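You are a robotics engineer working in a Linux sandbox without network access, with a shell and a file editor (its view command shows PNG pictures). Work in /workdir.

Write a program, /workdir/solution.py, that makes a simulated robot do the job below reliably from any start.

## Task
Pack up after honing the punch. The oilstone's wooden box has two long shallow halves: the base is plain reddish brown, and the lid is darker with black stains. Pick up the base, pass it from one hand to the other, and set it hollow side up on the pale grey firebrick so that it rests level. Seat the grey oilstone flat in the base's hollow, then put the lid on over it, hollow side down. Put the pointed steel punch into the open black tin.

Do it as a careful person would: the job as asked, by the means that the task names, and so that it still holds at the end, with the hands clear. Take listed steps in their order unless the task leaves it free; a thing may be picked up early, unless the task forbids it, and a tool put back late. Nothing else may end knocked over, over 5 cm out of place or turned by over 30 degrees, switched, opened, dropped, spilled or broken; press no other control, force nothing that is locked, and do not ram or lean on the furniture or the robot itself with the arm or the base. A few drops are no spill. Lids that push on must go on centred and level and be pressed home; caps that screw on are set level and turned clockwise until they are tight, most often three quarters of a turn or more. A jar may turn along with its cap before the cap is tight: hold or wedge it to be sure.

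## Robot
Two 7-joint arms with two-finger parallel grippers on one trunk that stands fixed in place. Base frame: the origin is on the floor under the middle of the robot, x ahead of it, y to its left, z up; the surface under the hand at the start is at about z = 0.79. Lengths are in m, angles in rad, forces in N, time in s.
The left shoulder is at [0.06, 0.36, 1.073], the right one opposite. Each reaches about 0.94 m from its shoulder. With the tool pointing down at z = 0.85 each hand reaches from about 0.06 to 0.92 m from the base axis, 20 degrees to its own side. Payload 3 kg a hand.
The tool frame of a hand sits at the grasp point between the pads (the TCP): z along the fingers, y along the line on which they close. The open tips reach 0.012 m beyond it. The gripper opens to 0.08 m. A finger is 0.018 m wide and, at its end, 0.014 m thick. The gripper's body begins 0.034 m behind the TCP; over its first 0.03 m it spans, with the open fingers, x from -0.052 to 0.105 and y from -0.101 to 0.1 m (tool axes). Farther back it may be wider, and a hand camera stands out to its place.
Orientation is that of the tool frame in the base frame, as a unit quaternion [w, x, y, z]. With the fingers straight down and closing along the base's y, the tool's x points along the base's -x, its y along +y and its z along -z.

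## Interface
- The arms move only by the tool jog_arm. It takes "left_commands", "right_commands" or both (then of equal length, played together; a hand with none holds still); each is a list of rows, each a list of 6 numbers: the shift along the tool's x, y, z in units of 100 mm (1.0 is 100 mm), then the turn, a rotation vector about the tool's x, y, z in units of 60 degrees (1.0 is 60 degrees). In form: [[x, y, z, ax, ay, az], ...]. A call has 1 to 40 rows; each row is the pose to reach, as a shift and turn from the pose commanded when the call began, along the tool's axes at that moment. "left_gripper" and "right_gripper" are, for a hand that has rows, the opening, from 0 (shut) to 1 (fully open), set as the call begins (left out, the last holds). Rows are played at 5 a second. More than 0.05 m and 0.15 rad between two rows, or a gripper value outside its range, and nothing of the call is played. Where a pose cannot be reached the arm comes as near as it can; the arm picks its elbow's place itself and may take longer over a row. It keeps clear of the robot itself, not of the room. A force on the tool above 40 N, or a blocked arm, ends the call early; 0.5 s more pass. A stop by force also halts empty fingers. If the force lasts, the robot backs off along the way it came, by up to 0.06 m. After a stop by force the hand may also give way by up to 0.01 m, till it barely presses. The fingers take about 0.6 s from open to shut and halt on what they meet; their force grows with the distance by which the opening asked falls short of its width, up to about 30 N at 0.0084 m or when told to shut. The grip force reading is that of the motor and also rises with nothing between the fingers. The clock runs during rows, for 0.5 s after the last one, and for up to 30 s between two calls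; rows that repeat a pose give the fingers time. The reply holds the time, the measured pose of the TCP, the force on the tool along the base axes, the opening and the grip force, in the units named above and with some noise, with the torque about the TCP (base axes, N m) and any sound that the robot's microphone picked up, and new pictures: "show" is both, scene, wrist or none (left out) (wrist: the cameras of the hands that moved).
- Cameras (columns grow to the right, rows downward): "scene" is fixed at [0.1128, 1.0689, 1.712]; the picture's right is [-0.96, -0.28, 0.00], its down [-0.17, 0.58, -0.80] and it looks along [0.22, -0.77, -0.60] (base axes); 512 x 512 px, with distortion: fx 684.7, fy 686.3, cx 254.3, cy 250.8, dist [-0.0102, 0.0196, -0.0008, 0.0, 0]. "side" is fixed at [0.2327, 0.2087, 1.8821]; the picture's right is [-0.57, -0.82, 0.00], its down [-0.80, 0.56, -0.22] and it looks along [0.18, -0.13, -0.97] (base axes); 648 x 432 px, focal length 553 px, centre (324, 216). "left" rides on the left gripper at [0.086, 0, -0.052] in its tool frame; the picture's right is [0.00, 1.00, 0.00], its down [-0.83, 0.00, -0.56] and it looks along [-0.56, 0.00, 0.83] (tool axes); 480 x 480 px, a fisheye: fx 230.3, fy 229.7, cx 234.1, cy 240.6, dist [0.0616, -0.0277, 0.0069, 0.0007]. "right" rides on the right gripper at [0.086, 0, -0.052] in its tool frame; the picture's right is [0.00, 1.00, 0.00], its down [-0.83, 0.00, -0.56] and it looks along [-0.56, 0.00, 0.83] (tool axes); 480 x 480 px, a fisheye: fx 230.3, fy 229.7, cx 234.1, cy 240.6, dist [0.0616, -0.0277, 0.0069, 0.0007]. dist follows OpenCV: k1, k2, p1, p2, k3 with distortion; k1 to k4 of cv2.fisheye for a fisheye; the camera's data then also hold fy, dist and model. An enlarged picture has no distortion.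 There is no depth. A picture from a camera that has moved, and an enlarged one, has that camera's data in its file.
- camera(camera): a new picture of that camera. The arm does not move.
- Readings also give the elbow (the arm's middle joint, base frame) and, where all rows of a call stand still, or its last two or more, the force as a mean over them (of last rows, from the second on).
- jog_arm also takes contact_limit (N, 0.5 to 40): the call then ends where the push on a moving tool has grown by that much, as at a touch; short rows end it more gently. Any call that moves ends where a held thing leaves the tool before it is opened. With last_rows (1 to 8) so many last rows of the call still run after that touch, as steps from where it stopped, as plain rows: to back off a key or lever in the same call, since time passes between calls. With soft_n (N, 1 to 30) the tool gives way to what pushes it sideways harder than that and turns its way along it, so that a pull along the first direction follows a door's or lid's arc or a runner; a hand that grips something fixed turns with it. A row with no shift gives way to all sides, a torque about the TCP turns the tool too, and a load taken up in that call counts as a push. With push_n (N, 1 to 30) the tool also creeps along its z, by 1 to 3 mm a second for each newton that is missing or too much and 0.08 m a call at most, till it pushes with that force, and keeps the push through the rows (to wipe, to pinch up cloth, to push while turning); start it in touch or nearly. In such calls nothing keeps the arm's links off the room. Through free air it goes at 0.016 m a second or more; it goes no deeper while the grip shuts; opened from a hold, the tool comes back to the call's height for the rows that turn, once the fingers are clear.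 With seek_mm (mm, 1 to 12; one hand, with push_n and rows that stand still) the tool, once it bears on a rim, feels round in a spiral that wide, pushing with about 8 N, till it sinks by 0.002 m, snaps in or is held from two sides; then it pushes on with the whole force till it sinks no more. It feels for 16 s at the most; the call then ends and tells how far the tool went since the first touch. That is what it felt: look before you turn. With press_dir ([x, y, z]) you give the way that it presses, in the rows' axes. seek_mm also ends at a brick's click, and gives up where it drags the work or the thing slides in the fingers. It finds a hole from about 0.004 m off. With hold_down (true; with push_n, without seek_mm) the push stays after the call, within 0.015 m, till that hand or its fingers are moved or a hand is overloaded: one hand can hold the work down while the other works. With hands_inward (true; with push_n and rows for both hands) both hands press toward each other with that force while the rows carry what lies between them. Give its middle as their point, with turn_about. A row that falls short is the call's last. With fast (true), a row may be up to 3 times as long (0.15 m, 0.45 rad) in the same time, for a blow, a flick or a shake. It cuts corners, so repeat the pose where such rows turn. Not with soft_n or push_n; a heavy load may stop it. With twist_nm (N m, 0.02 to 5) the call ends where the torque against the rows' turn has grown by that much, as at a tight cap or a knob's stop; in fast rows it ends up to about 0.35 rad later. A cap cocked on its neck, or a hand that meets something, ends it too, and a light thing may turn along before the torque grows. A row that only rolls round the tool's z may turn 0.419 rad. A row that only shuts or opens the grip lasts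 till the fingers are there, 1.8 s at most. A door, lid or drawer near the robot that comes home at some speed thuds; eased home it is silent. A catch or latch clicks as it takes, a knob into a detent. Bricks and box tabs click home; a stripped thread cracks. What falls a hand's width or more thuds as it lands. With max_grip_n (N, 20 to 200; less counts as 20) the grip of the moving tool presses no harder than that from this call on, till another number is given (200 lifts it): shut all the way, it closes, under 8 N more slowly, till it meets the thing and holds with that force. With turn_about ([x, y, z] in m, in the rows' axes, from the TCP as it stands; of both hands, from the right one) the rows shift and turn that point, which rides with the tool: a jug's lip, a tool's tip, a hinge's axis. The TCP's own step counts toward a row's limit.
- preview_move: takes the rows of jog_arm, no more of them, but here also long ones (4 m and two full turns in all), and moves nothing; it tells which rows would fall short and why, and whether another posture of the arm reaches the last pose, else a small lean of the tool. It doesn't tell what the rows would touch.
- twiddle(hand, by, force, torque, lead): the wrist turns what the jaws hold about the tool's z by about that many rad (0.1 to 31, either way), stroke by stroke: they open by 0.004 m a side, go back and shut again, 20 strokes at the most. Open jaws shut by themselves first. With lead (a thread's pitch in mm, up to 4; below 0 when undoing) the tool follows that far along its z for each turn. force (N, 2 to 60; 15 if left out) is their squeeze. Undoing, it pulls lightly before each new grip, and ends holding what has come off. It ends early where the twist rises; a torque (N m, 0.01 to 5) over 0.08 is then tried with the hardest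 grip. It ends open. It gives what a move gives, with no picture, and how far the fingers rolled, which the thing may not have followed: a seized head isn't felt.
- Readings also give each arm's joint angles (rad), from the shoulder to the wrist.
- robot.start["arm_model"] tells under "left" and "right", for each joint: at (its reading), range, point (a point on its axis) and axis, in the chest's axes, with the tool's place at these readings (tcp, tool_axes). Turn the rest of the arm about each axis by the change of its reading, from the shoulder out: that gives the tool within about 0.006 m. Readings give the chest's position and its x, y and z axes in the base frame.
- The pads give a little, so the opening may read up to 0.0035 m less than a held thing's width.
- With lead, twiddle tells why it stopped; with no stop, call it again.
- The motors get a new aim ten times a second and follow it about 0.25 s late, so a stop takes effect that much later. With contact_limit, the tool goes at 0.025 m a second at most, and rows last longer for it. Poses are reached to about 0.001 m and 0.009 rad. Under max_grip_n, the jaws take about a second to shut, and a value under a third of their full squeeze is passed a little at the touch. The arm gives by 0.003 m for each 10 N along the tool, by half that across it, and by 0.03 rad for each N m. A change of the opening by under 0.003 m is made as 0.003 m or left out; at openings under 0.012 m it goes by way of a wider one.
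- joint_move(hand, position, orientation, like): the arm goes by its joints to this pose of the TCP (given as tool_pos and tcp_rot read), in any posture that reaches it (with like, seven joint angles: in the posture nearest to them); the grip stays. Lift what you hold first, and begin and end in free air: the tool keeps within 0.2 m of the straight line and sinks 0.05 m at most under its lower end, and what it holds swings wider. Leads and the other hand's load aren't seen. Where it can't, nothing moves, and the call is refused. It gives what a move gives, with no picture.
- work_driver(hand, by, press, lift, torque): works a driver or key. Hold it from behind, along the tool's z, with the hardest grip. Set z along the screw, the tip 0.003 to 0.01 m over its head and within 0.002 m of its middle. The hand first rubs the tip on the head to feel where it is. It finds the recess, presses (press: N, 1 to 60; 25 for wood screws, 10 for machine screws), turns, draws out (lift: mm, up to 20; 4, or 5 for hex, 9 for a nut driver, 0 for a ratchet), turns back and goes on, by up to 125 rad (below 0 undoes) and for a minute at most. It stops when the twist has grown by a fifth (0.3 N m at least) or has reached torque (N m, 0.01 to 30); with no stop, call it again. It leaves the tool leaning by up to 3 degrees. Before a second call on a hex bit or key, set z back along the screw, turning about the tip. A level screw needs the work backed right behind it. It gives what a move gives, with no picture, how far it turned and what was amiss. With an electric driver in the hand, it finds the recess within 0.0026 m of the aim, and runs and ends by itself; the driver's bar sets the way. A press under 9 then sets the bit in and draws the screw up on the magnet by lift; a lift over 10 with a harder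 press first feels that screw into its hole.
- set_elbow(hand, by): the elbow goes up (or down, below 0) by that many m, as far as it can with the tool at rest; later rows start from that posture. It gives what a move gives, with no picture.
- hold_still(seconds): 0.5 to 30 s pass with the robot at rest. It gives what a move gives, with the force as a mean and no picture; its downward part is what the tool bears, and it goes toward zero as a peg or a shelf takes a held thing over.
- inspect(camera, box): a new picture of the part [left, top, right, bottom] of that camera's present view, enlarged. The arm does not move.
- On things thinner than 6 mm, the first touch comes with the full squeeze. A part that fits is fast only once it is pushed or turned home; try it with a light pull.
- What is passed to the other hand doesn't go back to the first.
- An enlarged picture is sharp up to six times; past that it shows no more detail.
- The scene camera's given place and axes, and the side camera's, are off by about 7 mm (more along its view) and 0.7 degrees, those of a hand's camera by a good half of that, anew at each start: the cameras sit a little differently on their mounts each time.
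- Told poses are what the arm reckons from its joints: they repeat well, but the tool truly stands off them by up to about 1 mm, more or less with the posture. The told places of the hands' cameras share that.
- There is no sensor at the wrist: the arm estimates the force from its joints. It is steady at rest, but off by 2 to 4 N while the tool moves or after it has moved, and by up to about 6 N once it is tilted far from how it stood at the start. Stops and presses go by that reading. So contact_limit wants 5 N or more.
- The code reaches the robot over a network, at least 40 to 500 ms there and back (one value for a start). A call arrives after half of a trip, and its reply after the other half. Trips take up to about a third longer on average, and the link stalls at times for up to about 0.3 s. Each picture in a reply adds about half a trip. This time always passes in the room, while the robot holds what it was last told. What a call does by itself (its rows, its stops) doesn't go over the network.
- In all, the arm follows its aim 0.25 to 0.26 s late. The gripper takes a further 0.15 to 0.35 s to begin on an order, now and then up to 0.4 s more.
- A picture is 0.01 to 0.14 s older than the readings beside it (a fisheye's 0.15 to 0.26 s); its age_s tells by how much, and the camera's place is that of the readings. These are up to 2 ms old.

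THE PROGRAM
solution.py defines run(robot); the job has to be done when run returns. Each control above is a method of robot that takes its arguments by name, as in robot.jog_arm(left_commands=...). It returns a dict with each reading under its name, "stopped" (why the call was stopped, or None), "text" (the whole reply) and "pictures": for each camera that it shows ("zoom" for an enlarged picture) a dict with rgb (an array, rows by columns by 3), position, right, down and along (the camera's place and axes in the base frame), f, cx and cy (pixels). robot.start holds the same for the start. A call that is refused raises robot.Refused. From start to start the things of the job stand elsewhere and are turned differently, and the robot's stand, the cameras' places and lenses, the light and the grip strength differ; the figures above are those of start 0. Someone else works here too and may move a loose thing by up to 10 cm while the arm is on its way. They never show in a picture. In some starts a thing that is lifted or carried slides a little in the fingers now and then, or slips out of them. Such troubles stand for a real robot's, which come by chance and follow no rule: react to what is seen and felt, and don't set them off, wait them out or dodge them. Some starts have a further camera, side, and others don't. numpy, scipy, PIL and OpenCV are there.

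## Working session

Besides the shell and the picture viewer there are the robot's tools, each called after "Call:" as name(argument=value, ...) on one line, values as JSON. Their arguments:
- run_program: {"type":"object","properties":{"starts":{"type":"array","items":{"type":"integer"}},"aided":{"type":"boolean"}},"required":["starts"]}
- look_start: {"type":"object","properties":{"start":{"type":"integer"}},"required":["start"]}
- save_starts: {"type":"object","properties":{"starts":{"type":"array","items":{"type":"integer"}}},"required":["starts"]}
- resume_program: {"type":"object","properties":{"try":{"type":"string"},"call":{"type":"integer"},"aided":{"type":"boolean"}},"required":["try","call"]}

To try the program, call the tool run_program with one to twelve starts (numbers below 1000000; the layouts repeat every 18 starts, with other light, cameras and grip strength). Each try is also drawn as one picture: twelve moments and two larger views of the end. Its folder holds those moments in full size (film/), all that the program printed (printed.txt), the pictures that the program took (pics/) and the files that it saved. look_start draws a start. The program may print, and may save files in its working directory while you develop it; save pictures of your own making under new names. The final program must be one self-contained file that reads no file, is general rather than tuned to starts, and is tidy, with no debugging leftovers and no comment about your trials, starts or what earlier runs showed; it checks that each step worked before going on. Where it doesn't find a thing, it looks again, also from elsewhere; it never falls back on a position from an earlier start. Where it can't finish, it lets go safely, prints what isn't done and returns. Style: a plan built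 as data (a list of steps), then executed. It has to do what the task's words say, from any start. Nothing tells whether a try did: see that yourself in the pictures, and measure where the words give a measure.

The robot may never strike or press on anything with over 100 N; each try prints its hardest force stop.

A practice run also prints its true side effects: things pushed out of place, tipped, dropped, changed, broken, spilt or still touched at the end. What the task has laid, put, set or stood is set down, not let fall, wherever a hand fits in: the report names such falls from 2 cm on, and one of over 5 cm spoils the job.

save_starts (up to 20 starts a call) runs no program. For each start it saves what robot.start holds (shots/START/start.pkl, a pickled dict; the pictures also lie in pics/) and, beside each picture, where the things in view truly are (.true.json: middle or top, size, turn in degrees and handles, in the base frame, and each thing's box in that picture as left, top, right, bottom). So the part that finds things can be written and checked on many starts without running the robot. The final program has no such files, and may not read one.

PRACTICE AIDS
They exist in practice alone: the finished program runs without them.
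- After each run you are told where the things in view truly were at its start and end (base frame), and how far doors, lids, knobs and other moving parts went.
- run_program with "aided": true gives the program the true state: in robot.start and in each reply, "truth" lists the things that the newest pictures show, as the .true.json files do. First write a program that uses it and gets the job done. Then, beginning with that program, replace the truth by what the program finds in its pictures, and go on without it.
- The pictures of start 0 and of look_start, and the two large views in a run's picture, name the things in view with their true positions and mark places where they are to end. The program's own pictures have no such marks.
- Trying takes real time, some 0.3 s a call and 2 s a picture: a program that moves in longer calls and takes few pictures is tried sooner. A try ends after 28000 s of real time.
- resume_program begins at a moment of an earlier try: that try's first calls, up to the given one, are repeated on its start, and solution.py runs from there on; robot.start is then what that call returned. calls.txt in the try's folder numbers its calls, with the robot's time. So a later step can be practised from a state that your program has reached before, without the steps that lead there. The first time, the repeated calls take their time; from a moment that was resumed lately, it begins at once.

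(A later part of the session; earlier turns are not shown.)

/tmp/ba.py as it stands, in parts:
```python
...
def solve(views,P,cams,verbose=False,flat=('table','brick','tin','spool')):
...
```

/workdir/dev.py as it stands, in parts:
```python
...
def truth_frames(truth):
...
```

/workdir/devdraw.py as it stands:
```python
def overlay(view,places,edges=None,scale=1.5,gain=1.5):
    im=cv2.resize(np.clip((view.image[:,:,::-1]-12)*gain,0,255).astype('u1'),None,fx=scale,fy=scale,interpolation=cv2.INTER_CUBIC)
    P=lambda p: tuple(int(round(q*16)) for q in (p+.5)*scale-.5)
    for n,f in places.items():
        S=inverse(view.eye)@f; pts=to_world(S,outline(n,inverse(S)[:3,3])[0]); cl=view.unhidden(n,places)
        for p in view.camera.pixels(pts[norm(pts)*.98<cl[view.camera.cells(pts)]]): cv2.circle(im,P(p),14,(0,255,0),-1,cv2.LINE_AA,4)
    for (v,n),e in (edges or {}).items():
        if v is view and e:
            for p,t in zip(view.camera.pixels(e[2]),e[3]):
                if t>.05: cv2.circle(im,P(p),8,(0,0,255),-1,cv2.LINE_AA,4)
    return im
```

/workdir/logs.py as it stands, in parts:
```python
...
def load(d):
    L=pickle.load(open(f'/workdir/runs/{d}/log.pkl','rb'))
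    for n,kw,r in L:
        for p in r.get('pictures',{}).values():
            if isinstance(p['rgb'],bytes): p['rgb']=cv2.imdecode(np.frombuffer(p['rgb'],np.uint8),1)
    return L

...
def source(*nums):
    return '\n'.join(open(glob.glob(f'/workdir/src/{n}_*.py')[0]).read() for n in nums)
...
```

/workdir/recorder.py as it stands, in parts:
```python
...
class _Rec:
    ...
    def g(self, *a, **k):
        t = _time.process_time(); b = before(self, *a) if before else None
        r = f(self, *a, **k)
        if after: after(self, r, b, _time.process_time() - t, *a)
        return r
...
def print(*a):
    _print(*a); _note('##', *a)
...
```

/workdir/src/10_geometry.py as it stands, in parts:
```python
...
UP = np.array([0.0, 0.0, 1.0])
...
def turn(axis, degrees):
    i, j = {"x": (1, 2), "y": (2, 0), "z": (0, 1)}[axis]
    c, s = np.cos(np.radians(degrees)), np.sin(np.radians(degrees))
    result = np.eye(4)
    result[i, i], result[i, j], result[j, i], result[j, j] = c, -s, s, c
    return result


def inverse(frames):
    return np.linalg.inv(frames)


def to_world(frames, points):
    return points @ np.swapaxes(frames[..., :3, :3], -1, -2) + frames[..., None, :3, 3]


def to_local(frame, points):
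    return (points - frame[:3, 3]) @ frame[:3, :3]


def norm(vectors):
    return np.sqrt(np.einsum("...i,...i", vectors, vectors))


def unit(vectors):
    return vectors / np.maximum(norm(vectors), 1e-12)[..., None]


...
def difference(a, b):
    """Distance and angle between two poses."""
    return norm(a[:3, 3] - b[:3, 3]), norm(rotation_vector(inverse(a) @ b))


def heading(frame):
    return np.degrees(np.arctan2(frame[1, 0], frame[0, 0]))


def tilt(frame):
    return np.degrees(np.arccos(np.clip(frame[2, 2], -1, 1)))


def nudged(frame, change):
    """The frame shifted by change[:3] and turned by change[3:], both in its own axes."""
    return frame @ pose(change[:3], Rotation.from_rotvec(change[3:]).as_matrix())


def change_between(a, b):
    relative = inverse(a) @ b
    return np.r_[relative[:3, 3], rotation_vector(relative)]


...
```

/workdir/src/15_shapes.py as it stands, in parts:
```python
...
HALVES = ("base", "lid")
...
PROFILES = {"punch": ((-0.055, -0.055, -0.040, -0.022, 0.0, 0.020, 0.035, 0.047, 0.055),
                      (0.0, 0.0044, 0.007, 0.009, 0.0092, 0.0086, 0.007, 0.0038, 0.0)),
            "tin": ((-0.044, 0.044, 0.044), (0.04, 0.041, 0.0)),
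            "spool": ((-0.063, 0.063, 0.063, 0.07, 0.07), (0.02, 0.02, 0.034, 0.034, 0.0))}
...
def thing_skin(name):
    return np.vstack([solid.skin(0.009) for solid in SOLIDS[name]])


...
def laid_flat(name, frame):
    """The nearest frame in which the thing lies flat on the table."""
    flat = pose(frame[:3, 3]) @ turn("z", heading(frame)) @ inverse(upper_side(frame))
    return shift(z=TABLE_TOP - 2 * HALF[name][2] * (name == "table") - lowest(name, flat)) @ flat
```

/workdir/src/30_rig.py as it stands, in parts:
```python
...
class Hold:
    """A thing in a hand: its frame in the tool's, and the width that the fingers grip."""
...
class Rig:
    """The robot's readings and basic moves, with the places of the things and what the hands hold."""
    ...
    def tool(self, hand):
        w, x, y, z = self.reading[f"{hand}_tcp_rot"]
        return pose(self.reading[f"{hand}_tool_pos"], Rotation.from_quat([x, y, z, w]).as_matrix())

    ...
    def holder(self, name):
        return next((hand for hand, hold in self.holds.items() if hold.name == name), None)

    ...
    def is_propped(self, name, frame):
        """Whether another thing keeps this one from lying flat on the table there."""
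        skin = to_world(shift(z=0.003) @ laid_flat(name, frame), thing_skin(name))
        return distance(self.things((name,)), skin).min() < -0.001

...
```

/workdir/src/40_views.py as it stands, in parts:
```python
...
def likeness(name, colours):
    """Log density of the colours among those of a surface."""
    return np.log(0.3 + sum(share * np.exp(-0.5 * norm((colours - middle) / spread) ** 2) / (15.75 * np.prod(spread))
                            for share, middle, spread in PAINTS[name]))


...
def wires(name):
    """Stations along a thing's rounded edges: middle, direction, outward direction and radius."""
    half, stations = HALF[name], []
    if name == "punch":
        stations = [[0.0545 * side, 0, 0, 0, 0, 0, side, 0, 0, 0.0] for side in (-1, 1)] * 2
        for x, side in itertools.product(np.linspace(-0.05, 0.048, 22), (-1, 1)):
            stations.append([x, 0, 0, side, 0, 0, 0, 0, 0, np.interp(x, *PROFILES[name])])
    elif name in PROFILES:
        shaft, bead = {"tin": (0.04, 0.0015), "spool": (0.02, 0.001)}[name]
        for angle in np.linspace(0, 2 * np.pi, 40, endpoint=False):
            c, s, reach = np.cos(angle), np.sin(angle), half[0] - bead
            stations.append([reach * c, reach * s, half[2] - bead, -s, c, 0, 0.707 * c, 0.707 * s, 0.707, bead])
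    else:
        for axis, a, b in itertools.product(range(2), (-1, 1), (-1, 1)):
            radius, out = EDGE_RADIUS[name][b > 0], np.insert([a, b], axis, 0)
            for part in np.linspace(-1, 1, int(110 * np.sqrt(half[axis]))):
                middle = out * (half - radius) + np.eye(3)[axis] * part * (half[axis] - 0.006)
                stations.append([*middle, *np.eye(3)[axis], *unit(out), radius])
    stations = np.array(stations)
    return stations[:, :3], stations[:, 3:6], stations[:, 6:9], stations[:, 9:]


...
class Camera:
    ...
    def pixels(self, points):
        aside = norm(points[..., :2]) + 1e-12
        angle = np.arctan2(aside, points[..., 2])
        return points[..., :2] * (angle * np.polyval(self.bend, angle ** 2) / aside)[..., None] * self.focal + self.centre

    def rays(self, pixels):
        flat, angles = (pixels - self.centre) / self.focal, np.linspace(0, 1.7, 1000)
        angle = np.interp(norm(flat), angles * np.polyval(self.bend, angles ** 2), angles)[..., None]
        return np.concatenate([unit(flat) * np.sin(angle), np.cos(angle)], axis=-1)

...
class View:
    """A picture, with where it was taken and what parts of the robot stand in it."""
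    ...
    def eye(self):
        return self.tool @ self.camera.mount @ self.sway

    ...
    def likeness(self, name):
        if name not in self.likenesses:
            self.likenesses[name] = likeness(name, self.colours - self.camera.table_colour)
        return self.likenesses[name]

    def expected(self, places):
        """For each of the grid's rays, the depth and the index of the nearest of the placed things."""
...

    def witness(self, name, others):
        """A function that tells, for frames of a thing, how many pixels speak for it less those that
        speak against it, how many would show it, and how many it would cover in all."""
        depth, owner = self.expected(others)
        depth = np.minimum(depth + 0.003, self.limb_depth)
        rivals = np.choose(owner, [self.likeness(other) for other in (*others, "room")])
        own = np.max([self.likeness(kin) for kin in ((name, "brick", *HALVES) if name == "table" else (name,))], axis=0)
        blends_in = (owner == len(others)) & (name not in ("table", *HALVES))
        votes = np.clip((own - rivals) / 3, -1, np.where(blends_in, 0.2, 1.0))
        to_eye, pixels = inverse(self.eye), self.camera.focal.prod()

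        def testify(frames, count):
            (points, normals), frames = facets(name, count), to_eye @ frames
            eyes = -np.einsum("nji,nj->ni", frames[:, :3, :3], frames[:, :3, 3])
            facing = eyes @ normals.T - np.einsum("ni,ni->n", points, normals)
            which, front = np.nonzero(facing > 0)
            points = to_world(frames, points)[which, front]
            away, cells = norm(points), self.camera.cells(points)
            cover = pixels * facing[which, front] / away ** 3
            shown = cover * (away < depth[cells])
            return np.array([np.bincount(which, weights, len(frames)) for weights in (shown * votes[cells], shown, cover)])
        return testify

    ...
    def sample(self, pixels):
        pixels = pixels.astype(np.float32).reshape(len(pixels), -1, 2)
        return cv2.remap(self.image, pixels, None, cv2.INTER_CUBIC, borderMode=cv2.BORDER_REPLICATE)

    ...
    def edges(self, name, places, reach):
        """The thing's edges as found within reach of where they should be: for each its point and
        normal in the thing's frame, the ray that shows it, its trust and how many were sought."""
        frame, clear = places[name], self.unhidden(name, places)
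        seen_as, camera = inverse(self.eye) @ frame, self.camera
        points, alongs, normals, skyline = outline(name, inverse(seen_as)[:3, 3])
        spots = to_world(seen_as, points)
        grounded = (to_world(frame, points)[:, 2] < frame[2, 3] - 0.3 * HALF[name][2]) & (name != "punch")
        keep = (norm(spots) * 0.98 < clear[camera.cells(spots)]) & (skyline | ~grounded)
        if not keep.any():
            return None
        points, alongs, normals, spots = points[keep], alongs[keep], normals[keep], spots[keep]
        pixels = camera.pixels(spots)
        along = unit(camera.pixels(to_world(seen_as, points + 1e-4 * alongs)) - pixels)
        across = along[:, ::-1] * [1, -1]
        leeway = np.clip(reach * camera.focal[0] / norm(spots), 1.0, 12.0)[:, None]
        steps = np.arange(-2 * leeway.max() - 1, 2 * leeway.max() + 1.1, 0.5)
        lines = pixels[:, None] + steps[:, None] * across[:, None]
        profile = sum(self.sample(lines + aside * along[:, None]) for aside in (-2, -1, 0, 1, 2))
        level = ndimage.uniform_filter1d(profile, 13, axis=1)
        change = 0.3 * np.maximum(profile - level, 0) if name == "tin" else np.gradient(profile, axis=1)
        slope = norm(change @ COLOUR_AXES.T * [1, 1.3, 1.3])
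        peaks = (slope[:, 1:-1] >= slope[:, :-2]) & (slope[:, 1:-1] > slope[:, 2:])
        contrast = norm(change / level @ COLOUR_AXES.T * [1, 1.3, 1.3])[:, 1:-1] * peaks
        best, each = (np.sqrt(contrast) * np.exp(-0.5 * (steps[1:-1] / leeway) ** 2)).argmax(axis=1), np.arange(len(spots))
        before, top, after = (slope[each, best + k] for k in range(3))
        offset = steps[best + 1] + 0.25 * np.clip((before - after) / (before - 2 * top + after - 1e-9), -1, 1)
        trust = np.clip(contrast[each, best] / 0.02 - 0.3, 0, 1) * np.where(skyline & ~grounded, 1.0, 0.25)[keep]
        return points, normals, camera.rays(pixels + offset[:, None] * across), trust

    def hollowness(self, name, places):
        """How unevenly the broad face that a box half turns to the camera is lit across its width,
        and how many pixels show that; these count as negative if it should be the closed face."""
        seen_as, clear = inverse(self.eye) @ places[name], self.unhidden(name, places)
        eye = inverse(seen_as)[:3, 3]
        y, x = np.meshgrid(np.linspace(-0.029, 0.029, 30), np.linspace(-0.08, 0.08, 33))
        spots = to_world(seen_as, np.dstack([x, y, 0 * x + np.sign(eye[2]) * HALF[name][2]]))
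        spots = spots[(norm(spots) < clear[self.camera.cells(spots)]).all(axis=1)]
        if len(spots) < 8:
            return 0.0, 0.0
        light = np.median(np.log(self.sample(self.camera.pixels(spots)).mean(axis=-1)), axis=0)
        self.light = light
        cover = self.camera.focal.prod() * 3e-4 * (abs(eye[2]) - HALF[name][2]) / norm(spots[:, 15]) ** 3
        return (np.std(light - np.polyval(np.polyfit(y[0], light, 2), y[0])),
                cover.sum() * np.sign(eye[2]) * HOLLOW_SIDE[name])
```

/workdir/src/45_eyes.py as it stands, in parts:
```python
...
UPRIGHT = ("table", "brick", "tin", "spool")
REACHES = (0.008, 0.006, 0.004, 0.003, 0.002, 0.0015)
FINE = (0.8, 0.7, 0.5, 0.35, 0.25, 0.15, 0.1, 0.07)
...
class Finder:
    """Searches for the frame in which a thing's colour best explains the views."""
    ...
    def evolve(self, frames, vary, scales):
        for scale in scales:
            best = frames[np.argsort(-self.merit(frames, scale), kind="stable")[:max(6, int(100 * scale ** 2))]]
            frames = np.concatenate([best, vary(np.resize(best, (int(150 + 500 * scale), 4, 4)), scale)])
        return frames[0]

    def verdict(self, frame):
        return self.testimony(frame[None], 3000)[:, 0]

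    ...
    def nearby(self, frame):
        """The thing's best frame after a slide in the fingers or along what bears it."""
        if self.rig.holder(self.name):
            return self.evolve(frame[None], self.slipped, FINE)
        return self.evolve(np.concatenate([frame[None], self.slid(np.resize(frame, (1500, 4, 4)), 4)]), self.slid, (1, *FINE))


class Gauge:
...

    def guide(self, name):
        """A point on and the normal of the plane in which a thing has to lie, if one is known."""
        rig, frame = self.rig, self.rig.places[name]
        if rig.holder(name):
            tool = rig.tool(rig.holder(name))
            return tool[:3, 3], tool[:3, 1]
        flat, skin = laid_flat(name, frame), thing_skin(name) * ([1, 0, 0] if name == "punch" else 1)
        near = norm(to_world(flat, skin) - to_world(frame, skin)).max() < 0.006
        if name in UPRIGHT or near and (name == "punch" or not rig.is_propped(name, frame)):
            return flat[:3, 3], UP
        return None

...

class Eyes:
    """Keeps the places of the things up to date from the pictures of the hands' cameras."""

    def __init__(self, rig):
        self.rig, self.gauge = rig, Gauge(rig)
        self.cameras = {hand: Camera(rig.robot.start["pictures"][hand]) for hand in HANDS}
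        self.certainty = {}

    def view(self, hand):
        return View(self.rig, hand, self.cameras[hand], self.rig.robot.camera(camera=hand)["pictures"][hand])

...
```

```bash
cd /workdir; cat dev.py | head -40; cat > replay.py <<'EOF'
"""exec(open('replay.py').read()); eyes,views,snap,truth=at('008_start13',228)"""
import sys; sys.path.insert(0,'/workdir')
import pickle,copy,functools,time
from logs import *
exec(source(10,15,20,30,40,45,50,60)); exec(open('/workdir/devdraw.py').read())
np.set_printoptions(suppress=True,linewidth=200,precision=3)
@functools.lru_cache(1)
def _log(run): return pickle.load(open(f'/workdir/runs/{run}/log.pkl','rb')), pickle.load(open(f'/workdir/runs/{run}/snaps.pkl','rb'))
def pic(p):
    return dict(p,rgb=cv2.imdecode(np.frombuffer(p['rgb'],np.uint8),1)) if isinstance(p['rgb'],bytes) else p
class FakeRobot:
    def __init__(s,start): s.start=dict(start,pictures={k:pic(p) for k,p in start['pictures'].items()})
def reading(L,i):
    while 'left_tool_pos' not in L[i][2]: i-=1
    return L[i][2]
def at(run,call,after=False):
    L,S=_log(run); s=next(s for s in S if s['i'][-1]>=call)
    rig=Rig(FakeRobot(L[0][2])); eyes=Eyes(rig)
    rig.places.update(copy.deepcopy(s['after' if after else 'places'])); rig.holds={h:Hold(*copy.deepcopy(o)) for h,o in s['holds'].items()}
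    eyes.gauge.spread=s['spread'].copy(); eyes.certainty=dict(s['cert'])
    for h,(m,c) in s['cams'].items(): eyes.cameras[h].mount=m.copy(); eyes.cameras[h].table_colour=c
    views=[]; T={}
    for i in s['i']:
        rig.reading=reading(L,i); h=L[i][1]['camera']
        v=View(rig,h,eyes.cameras[h],pic(L[i][2]['pictures'][h])); v.index=i; views.append(v)
        T.update(truth_frames(L[i][2].get('truth',[])))
    if after:
        for h,o in rig.holds.items(): o.frame=inverse(rig.tool(h))@rig.places[o.name]
    return eyes,views,s,T
def votemap(view,name,places,scale=1.0):
    others={n:f for n,f in places.items() if n!=name}
    v=view.votes(name,others).reshape(240,240); ld=(view.limb_depth<5).reshape(240,240)
    im=np.dstack([ld*120,np.clip(v,0,1)*255,np.clip(-v,0,1)*160]).astype('u1')
    return cv2.resize(im,None,fx=2*scale,fy=2*scale,interpolation=cv2.INTER_NEAREST)
def sheet(ims,cols,name='a'):
    ims=ims+[0*ims[0]]*(-len(ims)%cols)
    cv2.imwrite(f'/workdir/v/{name}.png',np.vstack([np.hstack(ims[k:k+cols]) for k in range(0,len(ims),cols)]))
EOF
python3 - <<'EOF'
import re
p='/workdir/src/40_views.py'; s=open(p).read()
s=s.replace('''    def witness(self, name, others):
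        """A function that tells, for frames of a thing, how many pixels speak for it less those that
        speak against it, how many would show it, and how many it would cover in all."""
        depth, owner = self.expected(others)
        depth = np.minimum(depth + 0.003, self.limb_depth)
        rivals = np.choose(owner, [self.likeness(other) for other in (*others, "room")])
        own = np.max([self.likeness(kin) for kin in ((name, "brick", *HALVES) if name == "table" else (name,))], axis=0)
        blends_in = (owner == len(others)) & (name not in ("table", *HALVES))
        votes = np.clip((own - rivals) / 3, -1, np.where(blends_in, 0.2, 1.0))
''','''    def votes(self, name, others):
        """For each of the grid's rays, from -1 to 1, whether its colour is the thing's rather than the others'."""
        owner = self.expected(others)[1]
        rivals = np.choose(owner, [self.likeness(other) for other in (*others, "room")])
        own = np.max([self.likeness(kin) for kin in ((name, "brick", *HALVES) if name == "table" else (name,))], axis=0)
        blends_in = (owner == len(others)) & (name not in ("table", *HALVES))
        return np.clip((own - rivals) / 3, -1, np.where(blends_in, 0.2, 1.0))

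    def witness(self, name, others):
        """A function that tells, for frames of a thing, how many pixels speak for it less those that
        speak against it, how many would show it, and how many it would cover in all."""
        depth, votes = np.minimum(self.expected(others)[0] + 0.003, self.limb_depth), self.votes(name, others)
''').replace("        self.light = light\n","")
open(p,'w').write(s)
EOF
cat > /tmp/a.py <<'EOF'
exec(open('/workdir/replay.py').read())
ims=[]
for run,c,n,k in (('008_start13',228,'lid',0),('008_start13',40,'base',1),('008_start4',16,'base',0)):
    e,V,s,T=at(run,c); v=V[k]
    ims+=[overlay(v,e.rig.places,scale=1),votemap(v,n,e.rig.places)]
sheet(ims[0::2]+ims[1::2],3)
EOF
python3 /tmp/a.py
```

```text
"""dev helpers: truth -> frames"""
import numpy as np
from scipy.spatial.transform import Rotation
NAMES={'oilstone box':'base','old firebrick':'brick','oilstone':'stone','oilstone box lid':'lid','slim centre punch':'punch','old tin':'tin','spool of binding wire':'spool'}
def truth_frames(truth):
    out={}
    for t in truth:
        if 'centre' in t and t['name'] in NAMES:
            T=np.eye(4); T[:3,3]=t['centre']
            T[:3,:3]=Rotation.from_euler('ZX',[t['yaw'],t['tilt']],degrees=True).as_matrix()
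            if t['name']=='oilstone box':
                if t['tilt']==175: T[:3,:3]=Rotation.from_euler('ZX',[t['yaw'],185],degrees=True).as_matrix()
                if t['tilt']==176: T[:3,:3]=Rotation.from_euler('ZYX',[t['yaw'],-4,180],degrees=True).as_matrix()
            if t['name'].startswith('spool'): T[2,3]-=0.001
            out[NAMES[t['name']]]=T
    return out
```

View /workdir/v/a.png

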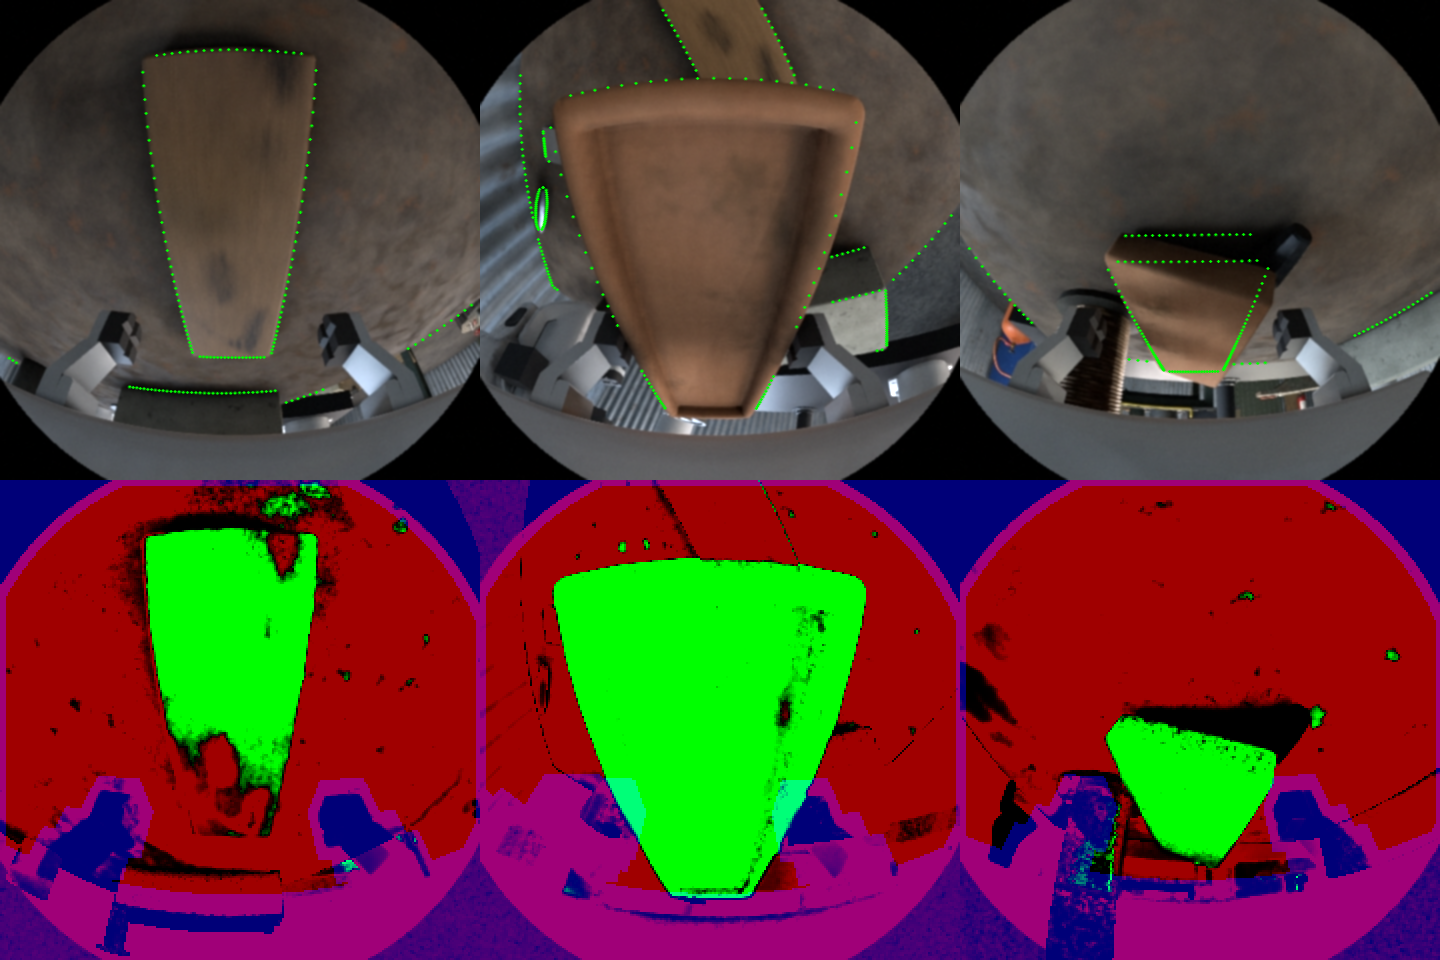

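```bash
cd /workdir; cat > /tmp/a.py <<'EOF'
exec(open('/workdir/replay.py').read())
e,V,s,T=at('008_start13',40); n='base'
F=Finder(e.rig,V,n); f=e.rig.places[n]; g=F.nearby(f)
for w in F.witnesses: print(w(f[None],3000).T,w(g[None],3000).T,w(s['after'][n][None],3000).T)
print(difference(f,g))
ims=[overlay(v,{n:x},scale=.7) for v in V for x in (f,g)]+[votemap(V[0],n,e.rig.places,.7)]
for run,c,n,k in (('008_start0',29,'punch',0),('008_start0',29,'punch',1),('008_start9',58,'punch',0),('008_start13',322,'punch',0),('008_start13',335,'punch',0)):
    e,V,s,T=at(run,c); v=V[k]
    F=Finder(e.rig,V,n); print(run,c,F.verdict(e.rig.places[n]),F.verdict(s['after'][n]))
    ims+=[overlay(v,{n:e.rig.places[n]},scale=.7),votemap(v,n,e.rig.places,.7)]
sheet(ims[:5]+ims[5::2]+ims[6::2],5)
EOF
python3 /tmp/a.py
```

```text
[[2775.855 3450.3   3855.886]] [[-2699.007  6831.831  8222.773]] [[-2659.362  6828.2    8203.731]]
[[65936.169 70749.089 71645.767]] [[103047.976 103047.976 239955.667]] [[ 20661.199 114844.888 231037.902]]
(np.float64(0.011740891278412257), np.float64(0.4689135240226791))
008_start0 29 [102.247 245.669 432.79 ] [258.177 290.819 527.805]
008_start0 29 [102.247 245.669 432.79 ] [258.177 290.819 527.805]
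008_start9 58 [ 52.071 100.552 287.175] [516.04  809.83  982.746]
008_start13 322 [8712.496 8960.473 8960.473] [8788.158 9397.907 9397.907]
008_start13 335 [8119.327 8993.879 9466.319] [ 9036.965 10098.254 10523.471]
```

View /workdir/v/a.png

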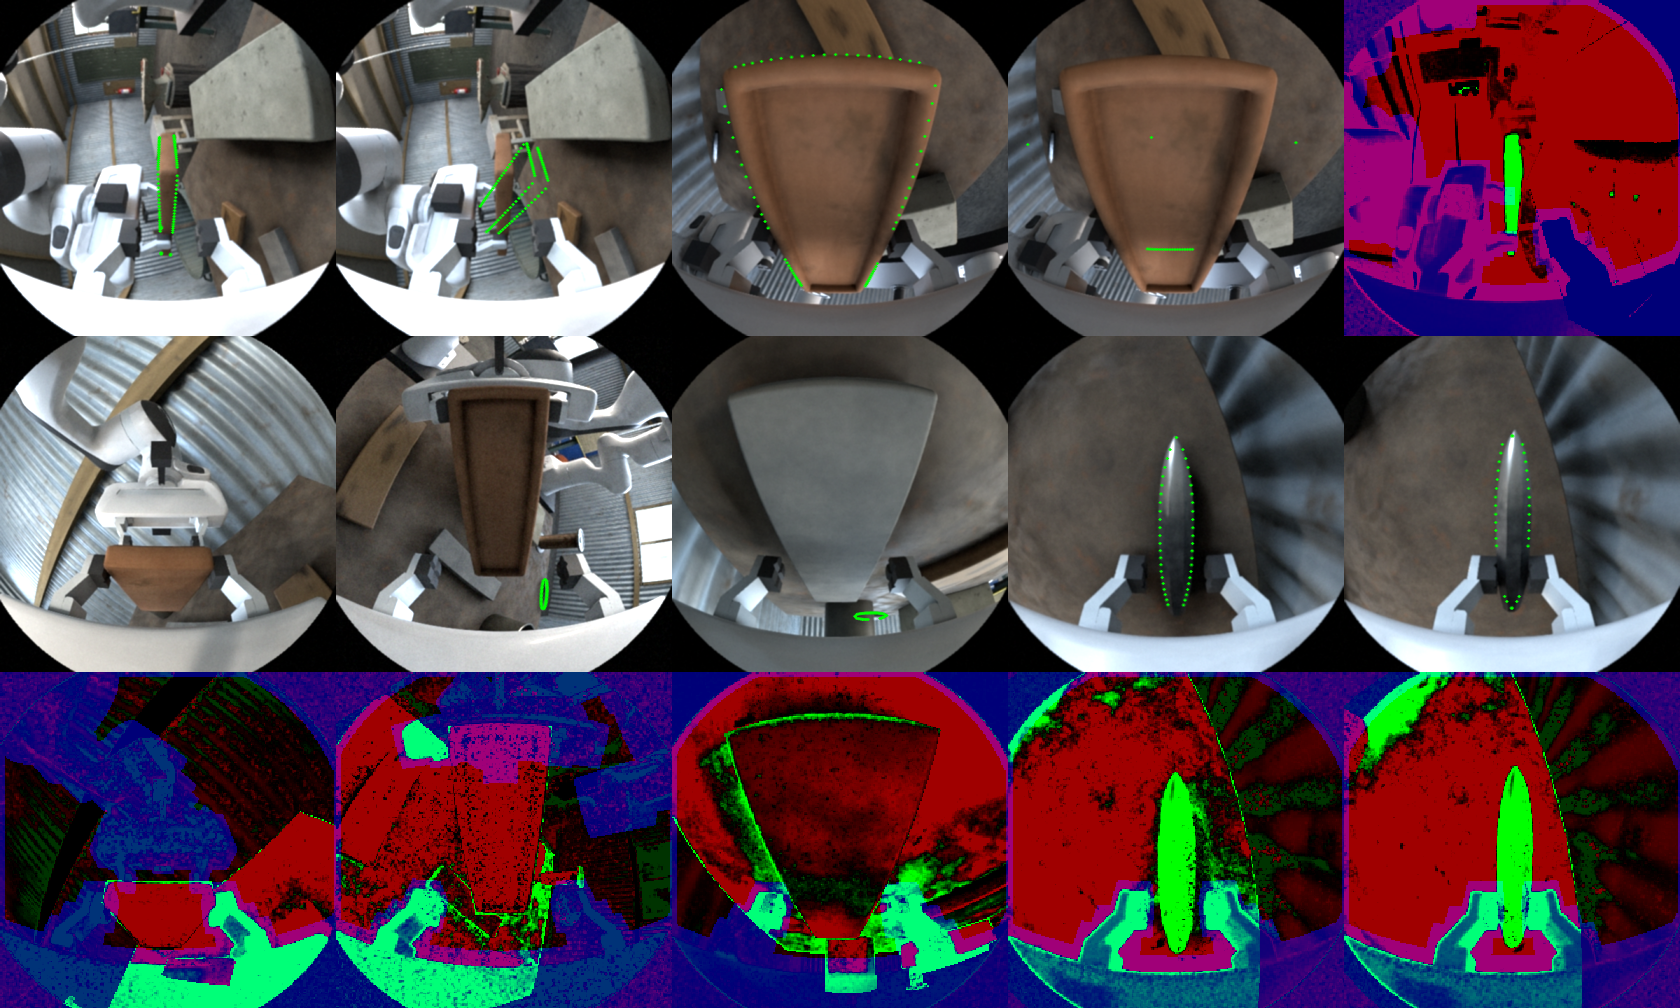

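```bash
cd /workdir; python3 - <<'EOF'
p='/workdir/src/40_views.py'; s=open(p).read()
s=s.replace("cover = pixels * facing[which, front] / away ** 3","cover = pixels * facing[which, front] / np.hypot(away, 0.06) ** 3")
s=s.replace('''        shaft, bead = {"tin": (0.04, 0.0015), "spool": (0.02, 0.001)}[name]
''','''        bead = {"tin": 0.0015, "spool": 0.001}[name]
''')
s=s.replace("normal in the thing's frame, the ray that shows it, its trust and how many were sought.","normal in the thing's frame, the ray that shows it, its contrast and its weight.")
s=s.replace('''        trust = np.clip(contrast[each, best] / 0.02 - 0.3, 0, 1) * np.where(skyline & ~grounded, 1.0, 0.25)[keep]
        return points, normals, camera.rays(pixels + offset[:, None] * across), trust
''','''        weights = np.where(skyline & ~grounded, 1.0, 0.25)[keep]
        return points, normals, camera.rays(pixels + offset[:, None] * across), contrast[each, best], weights
''')
open(p,'w').write(s)
p='/workdir/src/45_eyes.py'; s=open(p).read()
a=s.index('    def guide(self, name):'); b=s.index('class Eyes:')
s=s[:a]+'''    def guide(self, name, frame):
        """A point on and the normal of the plane in which a thing has to lie, if one is known."""
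        rig = self.rig
        if rig.holder(name):
            tool = rig.tool(rig.holder(name))
            return tool[:3, 3], tool[:3, 1]
        flat, skin = laid_flat(name, frame), thing_skin(name) * ([1, 0, 0] if name == "punch" else 1)
        near = norm(to_world(flat, skin) - to_world(frame, skin)).max() < 0.006
        if name in UPRIGHT or near and (name == "punch" or not rig.is_propped(name, frame)):
            return flat[:3, 3], UP
        return None

    @staticmethod
    def guide_rows(name, frame, point, normal):
        inside = normal @ frame[:3, :3]
        lying = np.eye(3)[:1] if name == "punch" else np.delete(np.eye(3), np.abs(inside).argmax(), axis=0)
        slopes = np.vstack([np.r_[inside, 0, 0, 0] / 0.0004, np.hstack([0 * lying, np.cross(lying, inside) / 0.003])])
        return {name: slopes}, np.r_[(point - frame[:3, 3]) @ normal / 0.0004, -lying @ inside / 0.003]

    @staticmethod
    def misses(view, frame, points, normals, rays):
        """Edge points and normals in the camera's frame, how far out each was found, and a pixel's size there."""
        seen_as = inverse(view.eye) @ frame
        spots, outward = to_world(seen_as, points), normals @ seen_as[:3, :3].T
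        misses = np.einsum("ni,ni->n", rays * norm(spots)[:, None] - spots, outward)
        return spots, outward, misses, norm(spots) / view.camera.focal[0]

    def edge_rows(self, view, name, frame, reach, points, normals, rays, contrast, weights):
        spots, outward, misses, pixel = self.misses(view, frame, points, normals, rays)
        weights = np.sqrt(weights * np.clip(contrast / 0.02 - 0.3, 0, 1)) / np.hypot(1.5 * pixel, 0.0015)
        weights /= 1 + (misses / np.maximum(0.6 * pixel, reach / 2)) ** 2
        camera = -weights[:, None] * np.hstack([outward, np.cross(spots, outward)])
        thing = weights[:, None] * np.hstack([normals, np.cross(points, normals)])
        return {name: thing, view.hand: camera, view: camera}, weights * misses

    def trial(self, views, name, frame):
        """The frame as the edges alone refine it, how many of them then bear it out, and how many could."""
        guide, start = self.guide(name, frame), frame
        prior = np.diag(np.repeat([0.004, 0.08], 3) ** -2)
        for reach in REACHES[-4:]:
            edges = [(view, found) for view in views if (found := view.edges(name, self.rig.places | {name: frame}, reach))]
            for _ in range(2):
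                rows = [self.edge_rows(view, name, frame, reach, *found) for view, found in edges]
                rows += [self.guide_rows(name, frame, *guide)] if guide else []
                stiffness = prior + sum(slopes[name].T @ slopes[name] for slopes, _ in rows)
                pull = prior @ change_between(frame, start) + sum(slopes[name].T @ misses for slopes, misses in rows)
                frame = nudged(frame, np.linalg.solve(stiffness, pull))
        support = sought = 0.0
        for view, (*stations, contrast, weights) in edges:
            *_, misses, pixel = self.misses(view, frame, *stations)
            support += weights @ (np.clip(contrast / 0.025 - 0.3, 0, 1) * np.exp(-(misses / np.hypot(pixel, 0.001)) ** 2))
            sought += weights.sum()
        return frame, support, sought

    def fit(self, views, names, reaches):
        places, size = self.rig.places, len(self.spread)
        slots = self.slots | {view: slice(size + 6 * k, size + 6 * k + 6) for k, view in enumerate(views)}
        prior = np.diag(np.tile(np.repeat([0.0004, 0.001], 3), len(slots)) ** -2)
        prior[:size, :size] = inverse(self.spread)
        guides, gone = {name: self.guide(name, places[name]) for name in names}, np.zeros(len(prior))
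        for reach in reaches:
            edges = {(view, name): view.edges(name, places, reach) for view in views for name in names}
            for _ in range(2):
                rows = [self.guide_rows(name, places[name], *guide) for name, guide in guides.items() if guide]
                rows += [self.edge_rows(view, name, places[name], reach, *found)
                         for (view, name), found in edges.items() if found]
                stiffness, pull = prior.copy(), -prior @ gone
                for slopes, misses in rows:
                    columns, slopes = np.r_[tuple(slots[key] for key in slopes)], np.hstack(list(slopes.values()))
                    stiffness[np.ix_(columns, columns)] += slopes.T @ slopes
                    pull[columns] += slopes.T @ misses
                step = np.linalg.solve(stiffness, pull)
                gone += step
                for name in places:
                    places[name] = nudged(places[name], step[slots[name]])
                for hand, camera in {view.hand: view.camera for view in views}.items():
                    camera.mount = nudged(camera.mount, step[slots[hand]])
                for view in views:
                    view.sway = nudged(view.sway, step[slots[view]])
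        self.spread = inverse(stiffness)[:size, :size]


'''+s[b:]
open(p,'w').write(s)
EOF
cat >> replay.py <<'EOF'
def err(n,f,T):
    if n not in T: return '?'
    o='%.0f'%(norm((f-T[n])[:3,3])*1e3)
    if n=='punch': return o+'/y%.0f'%abs((heading(f)-heading(T[n])+180)%360-180)
    return o+'/%.0f'%min(abs(tilt(f)-tilt(T[n])),abs(180-tilt(f)-tilt(T[n])))
EOF
cat > /tmp/a.py <<'EOF'
exec(open('/workdir/replay.py').read())
for run,cs in (('008_start13',[(12,'punch'),(12,'base'),(27,'base'),(40,'base'),(44,'base'),(228,'lid'),(231,'lid'),(317,'punch'),(322,'punch'),(335,'punch'),(310,'lid'),(222,'stone'),(222,'base'),(226,'stone'),(314,'lid')]),
               ('008_start4',[(11,'base'),(11,'lid'),(11,'stone'),(14,'base'),(16,'base'),(33,'base')]),('008_start0',[(11,'base'),(11,'punch'),(11,'tin'),(14,'base'),(19,'base'),(29,'punch'),(86,'lid')]),('008_start9',[(11,'base'),(11,'punch'),(58,'punch')])):
  for c,n in cs:
    e,V,s,T=at(run,c,c<13); t=time.time()
    if c<13:
        s2=next(x for x in _log(run)[1] if x['i'][0]>c)
        for h,(m,_) in s2['cams'].items(): e.cameras[h].mount=m
    F=Finder(e.rig,V,n); f=e.rig.places[n]; g=F.nearby(f); C=[f,g]
    if not e.rig.holder(n) and n!='tin': C.append(F.evolve(g[None],F.tumbled,(1,1,*FINE)))
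    if n=='punch': C.append(g@turn('z',180))
    o=[]
    for x in C:
        y,su,so=e.gauge.trial(V,n,x); v=F.verdict(y); o.append('%s>%s s%.0f/%.0f c%.0f/%.0f'%(err(n,x,T),err(n,y,T),su,so,v[0]/100,v[1]/100))
    print(run[9:],c,n,'%.1fs'%(time.time()-t),' | '.join(o))
EOF
python3 /tmp/a.py
```

```text
13 12 punch 1.8s 4/y1>4/y2 s83/168 c9/10 | 5/y1>5/y1 s79/168 c9/10 | 5/y3>5/y2 s72/166 c9/10 | 5/y179>5/y179 s80/167 c9/10
13 12 base 1.8s 2/0>2/0 s313/379 c90/105 | 1/0>2/0 s313/379 c90/105 | 1/1>1/0 s314/380 c89/105
13 27 base 0.2s 13/0>10/0 s56/120 c38/46 | 8/0>2/0 s102/127 c42/47
13 40 base 0.3s 1/0>1/0 s116/126 c259/283 | 9/2>9/1 s66/134 c290/311
13 44 base 0.3s 14/17>14/17 s1/7 c-0/0 | 22/6>23/4 s21/56 c223/261
13 228 lid 0.2s 1/0>1/0 s104/108 c138/267 | 107/0>108/0 s32/59 c153/227 | 104/0>104/0 s33/61 c153/233
13 231 lid 0.2s 100/0>102/0 s37/108 c-34/256 | 3/0>2/0 s52/56 c96/132 | 3/0>2/0 s52/56 c96/132
13 317 punch 0.3s 4/y1>4/y2 s22/48 c26/31 | 3/y0>1/y0 s35/48 c31/31 | 9/y0>9/y0 s38/48 c32/34 | 3/y180>1/y179 s32/48 c30/32
13 322 punch 0.3s 1/y1>1/y1 s31/46 c48/49 | 4/y0>6/y1 s29/48 c48/50 | 5/y0>4/y0 s41/48 c48/52 | 4/y180>6/y180 s24/48 c44/52
13 335 punch 0.3s 2/y179>2/y179 s25/38 c44/49 | 3/y179>3/y179 s18/43 c46/51 | 3/y1>3/y1 s20/42 c42/49
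13 310 lid 0.2s 1/0>1/0 s60/63 c288/301 | 13/3>11/0 s52/71 c287/298
13 222 stone 0.2s 1/0>1/0 s75/81 c145/151 | 8/3>1/0 s76/81 c145/151
13 222 base 0.3s 0/0>0/0 s27/27 c15/36 | 30/0>30/1 s28/28 c17/36 | 52/6>52/7 s17/18 c22/38
13 226 stone 0.7s 1/0>1/0 s132/163 c159/161 | 1/0>1/0 s132/163 c159/161 | 2/4>1/1 s131/163 c159/161
13 314 lid 0.5s 1/0>1/0 s142/178 c239/253 | 2/0>1/0 s142/178 c240/253 | 5/2>3/2 s127/178 c242/250
4 11 base 1.3s 10/18>9/14 s304/431 c153/165 | 10/18>9/14 s303/431 c153/165 | 2/1>1/1 s322/417 c156/163
4 11 lid 1.4s 2/0>2/0 s285/357 c107/117 | 4/0>2/0 s286/357 c108/117 | 3/3>2/0 s285/357 c108/117
4 11 stone 1.7s 2/0>2/0 s329/374 c62/74 | 1/0>2/0 s329/374 c62/74 | 1/0>2/0 s329/374 c62/74
4 14 base 0.2s 10/18>7/18 s72/98 c104/124 | 12/18>13/18 s42/98 c102/110 | 9/12>8/12 s74/98 c106/111
4 16 base 0.3s 10/18>10/18 s41/98 c91/116 | 14/18>14/18 s41/98 c93/104 | 8/13>5/13 s72/98 c95/109
4 33 base 0.3s 14/18>12/18 s46/98 c53/79 | 25/18>24/18 s21/98 c52/65 | 20/9>18/11 s51/68 c49/61
0 11 base 1.6s 1/0>2/0 s419/428 c141/145 | 1/0>2/0 s413/422 c141/145 | 2/1>2/0 s420/429 c141/145
0 11 punch 1.4s 2/y2>2/y2 s147/192 c13/14 | 2/y0>2/y1 s145/192 c13/14 | 2/y1>2/y1 s145/192 c13/14 | 2/y180>2/y179 s130/192 c13/14
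0 11 tin 0.9s 1/0>1/0 s102/106 c80/106 | 5/0>1/0 s101/106 c80/106
0 14 base 0.2s 1/0>2/0 s95/98 c88/96 | 4/0>2/0 s94/98 c88/96 | 3/2>2/0 s94/98 c88/96
0 19 base 0.3s 2/0>2/0 s85/90 c61/77 | 11/0>8/1 s69/78 c60/71 | 8/3>5/0 s75/82 c61/74
0 29 punch 0.5s 2/y2>2/y2 s33/46 c1/2 | 119/y12>119/y12 s18/45 c3/3 | 134/y2>134/y3 s20/46 c3/3 | 119/y168>119/y168 s17/46 c3/3
0 86 lid 0.2s 1/0>1/0 s68/69 c271/297 | 1/0>1/0 s68/69 c271/297 | 4/0>1/0 s68/69 c271/297
9 11 base 1.4s 2/0>1/0 s333/348 c141/145 | 2/0>1/0 s333/348 c141/145 | 1/1>1/0 s333/348 c141/145
9 11 punch 1.4s 4/y179>4/y179 s119/171 c15/16 | 6/y180>4/y179 s119/171 c15/16 | 6/y179>4/y179 s117/170 c15/16 | 6/y0>5/y0 s120/166 c14/15
9 58 punch 0.2s 4/y179>4/y179 s11/16 c1/1 | 245/y169>245/y169 s4/27 c5/8 | 252/y163>253/y163 s5/28 c5/8 | 245/y11>245/y11 s4/25 c5/7
```

```bash
cd /workdir; cat > /tmp/a.py <<'EOF'
exec(open('/workdir/replay.py').read())
ims=[]
run='008_start13'; n='punch'
for c in (317,320,322,335):
    e,V,s,T=at(run,c); v=V[0]; f=T[n]
    x=[x for x in _log(run)[0][v.index][2]['truth'] if 'punch' in x['name']][0]; print({k:x[k] for k in x if k not in('name','box')})
    # rectified picture on the plane through the axis that faces the camera
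    eye=v.eye[:3,3]; ax=f[:3,0]; ac=unit(np.cross(eye-f[:3,3],ax))
    X,Y=np.meshgrid(np.arange(-.065,.065,.0001),np.arange(-.013,.013,.0001))
    P=f[:3,3]+X[...,None]*ax+Y[...,None]*ac
    im=np.clip((v.sample(v.camera.pixels(to_local(v.eye,P)))[:,:,::-1]-12)*2.5,0,255).astype('u1').copy()
    for a in np.linspace(-.055,.055,45):
        for sg in(-1,1): cv2.circle(im,(int((a+.065)*1e4),int((sg*np.interp(a,*PROFILES[n])+.013)*1e4)),1,(0,255,0),-1)
    ims.append(cv2.resize(im,None,fx=.6,fy=.6,interpolation=cv2.INTER_AREA)); print(to_local(f,eye))
sheet(ims,1)
EOF
python3 /tmp/a.py
```

```text
{'centre': [0.755, 0.222, 0.799], 'size': [0.11, 0.018, 0.018], 'yaw': 119.0, 'tilt': 0, 'foot_top_z': [0.79, 0.808]}
[ 0.035 -0.002  0.135]
{'centre': [0.755, 0.222, 0.799], 'size': [0.11, 0.018, 0.018], 'yaw': 119.0, 'tilt': 0, 'foot_top_z': [0.79, 0.808]}
[0.034 0.001 0.107]
{'centre': [0.755, 0.222, 0.799], 'size': [0.11, 0.018, 0.018], 'yaw': 119.0, 'tilt': 0, 'foot_top_z': [0.79, 0.808]}
[0.033 0.002 0.085]
{'centre': [0.755, 0.223, 0.836], 'size': [0.11, 0.018, 0.018], 'yaw': 119.0, 'tilt': 0, 'foot_top_z': [0.827, 0.845]}
[0.03  0.004 0.085]
```

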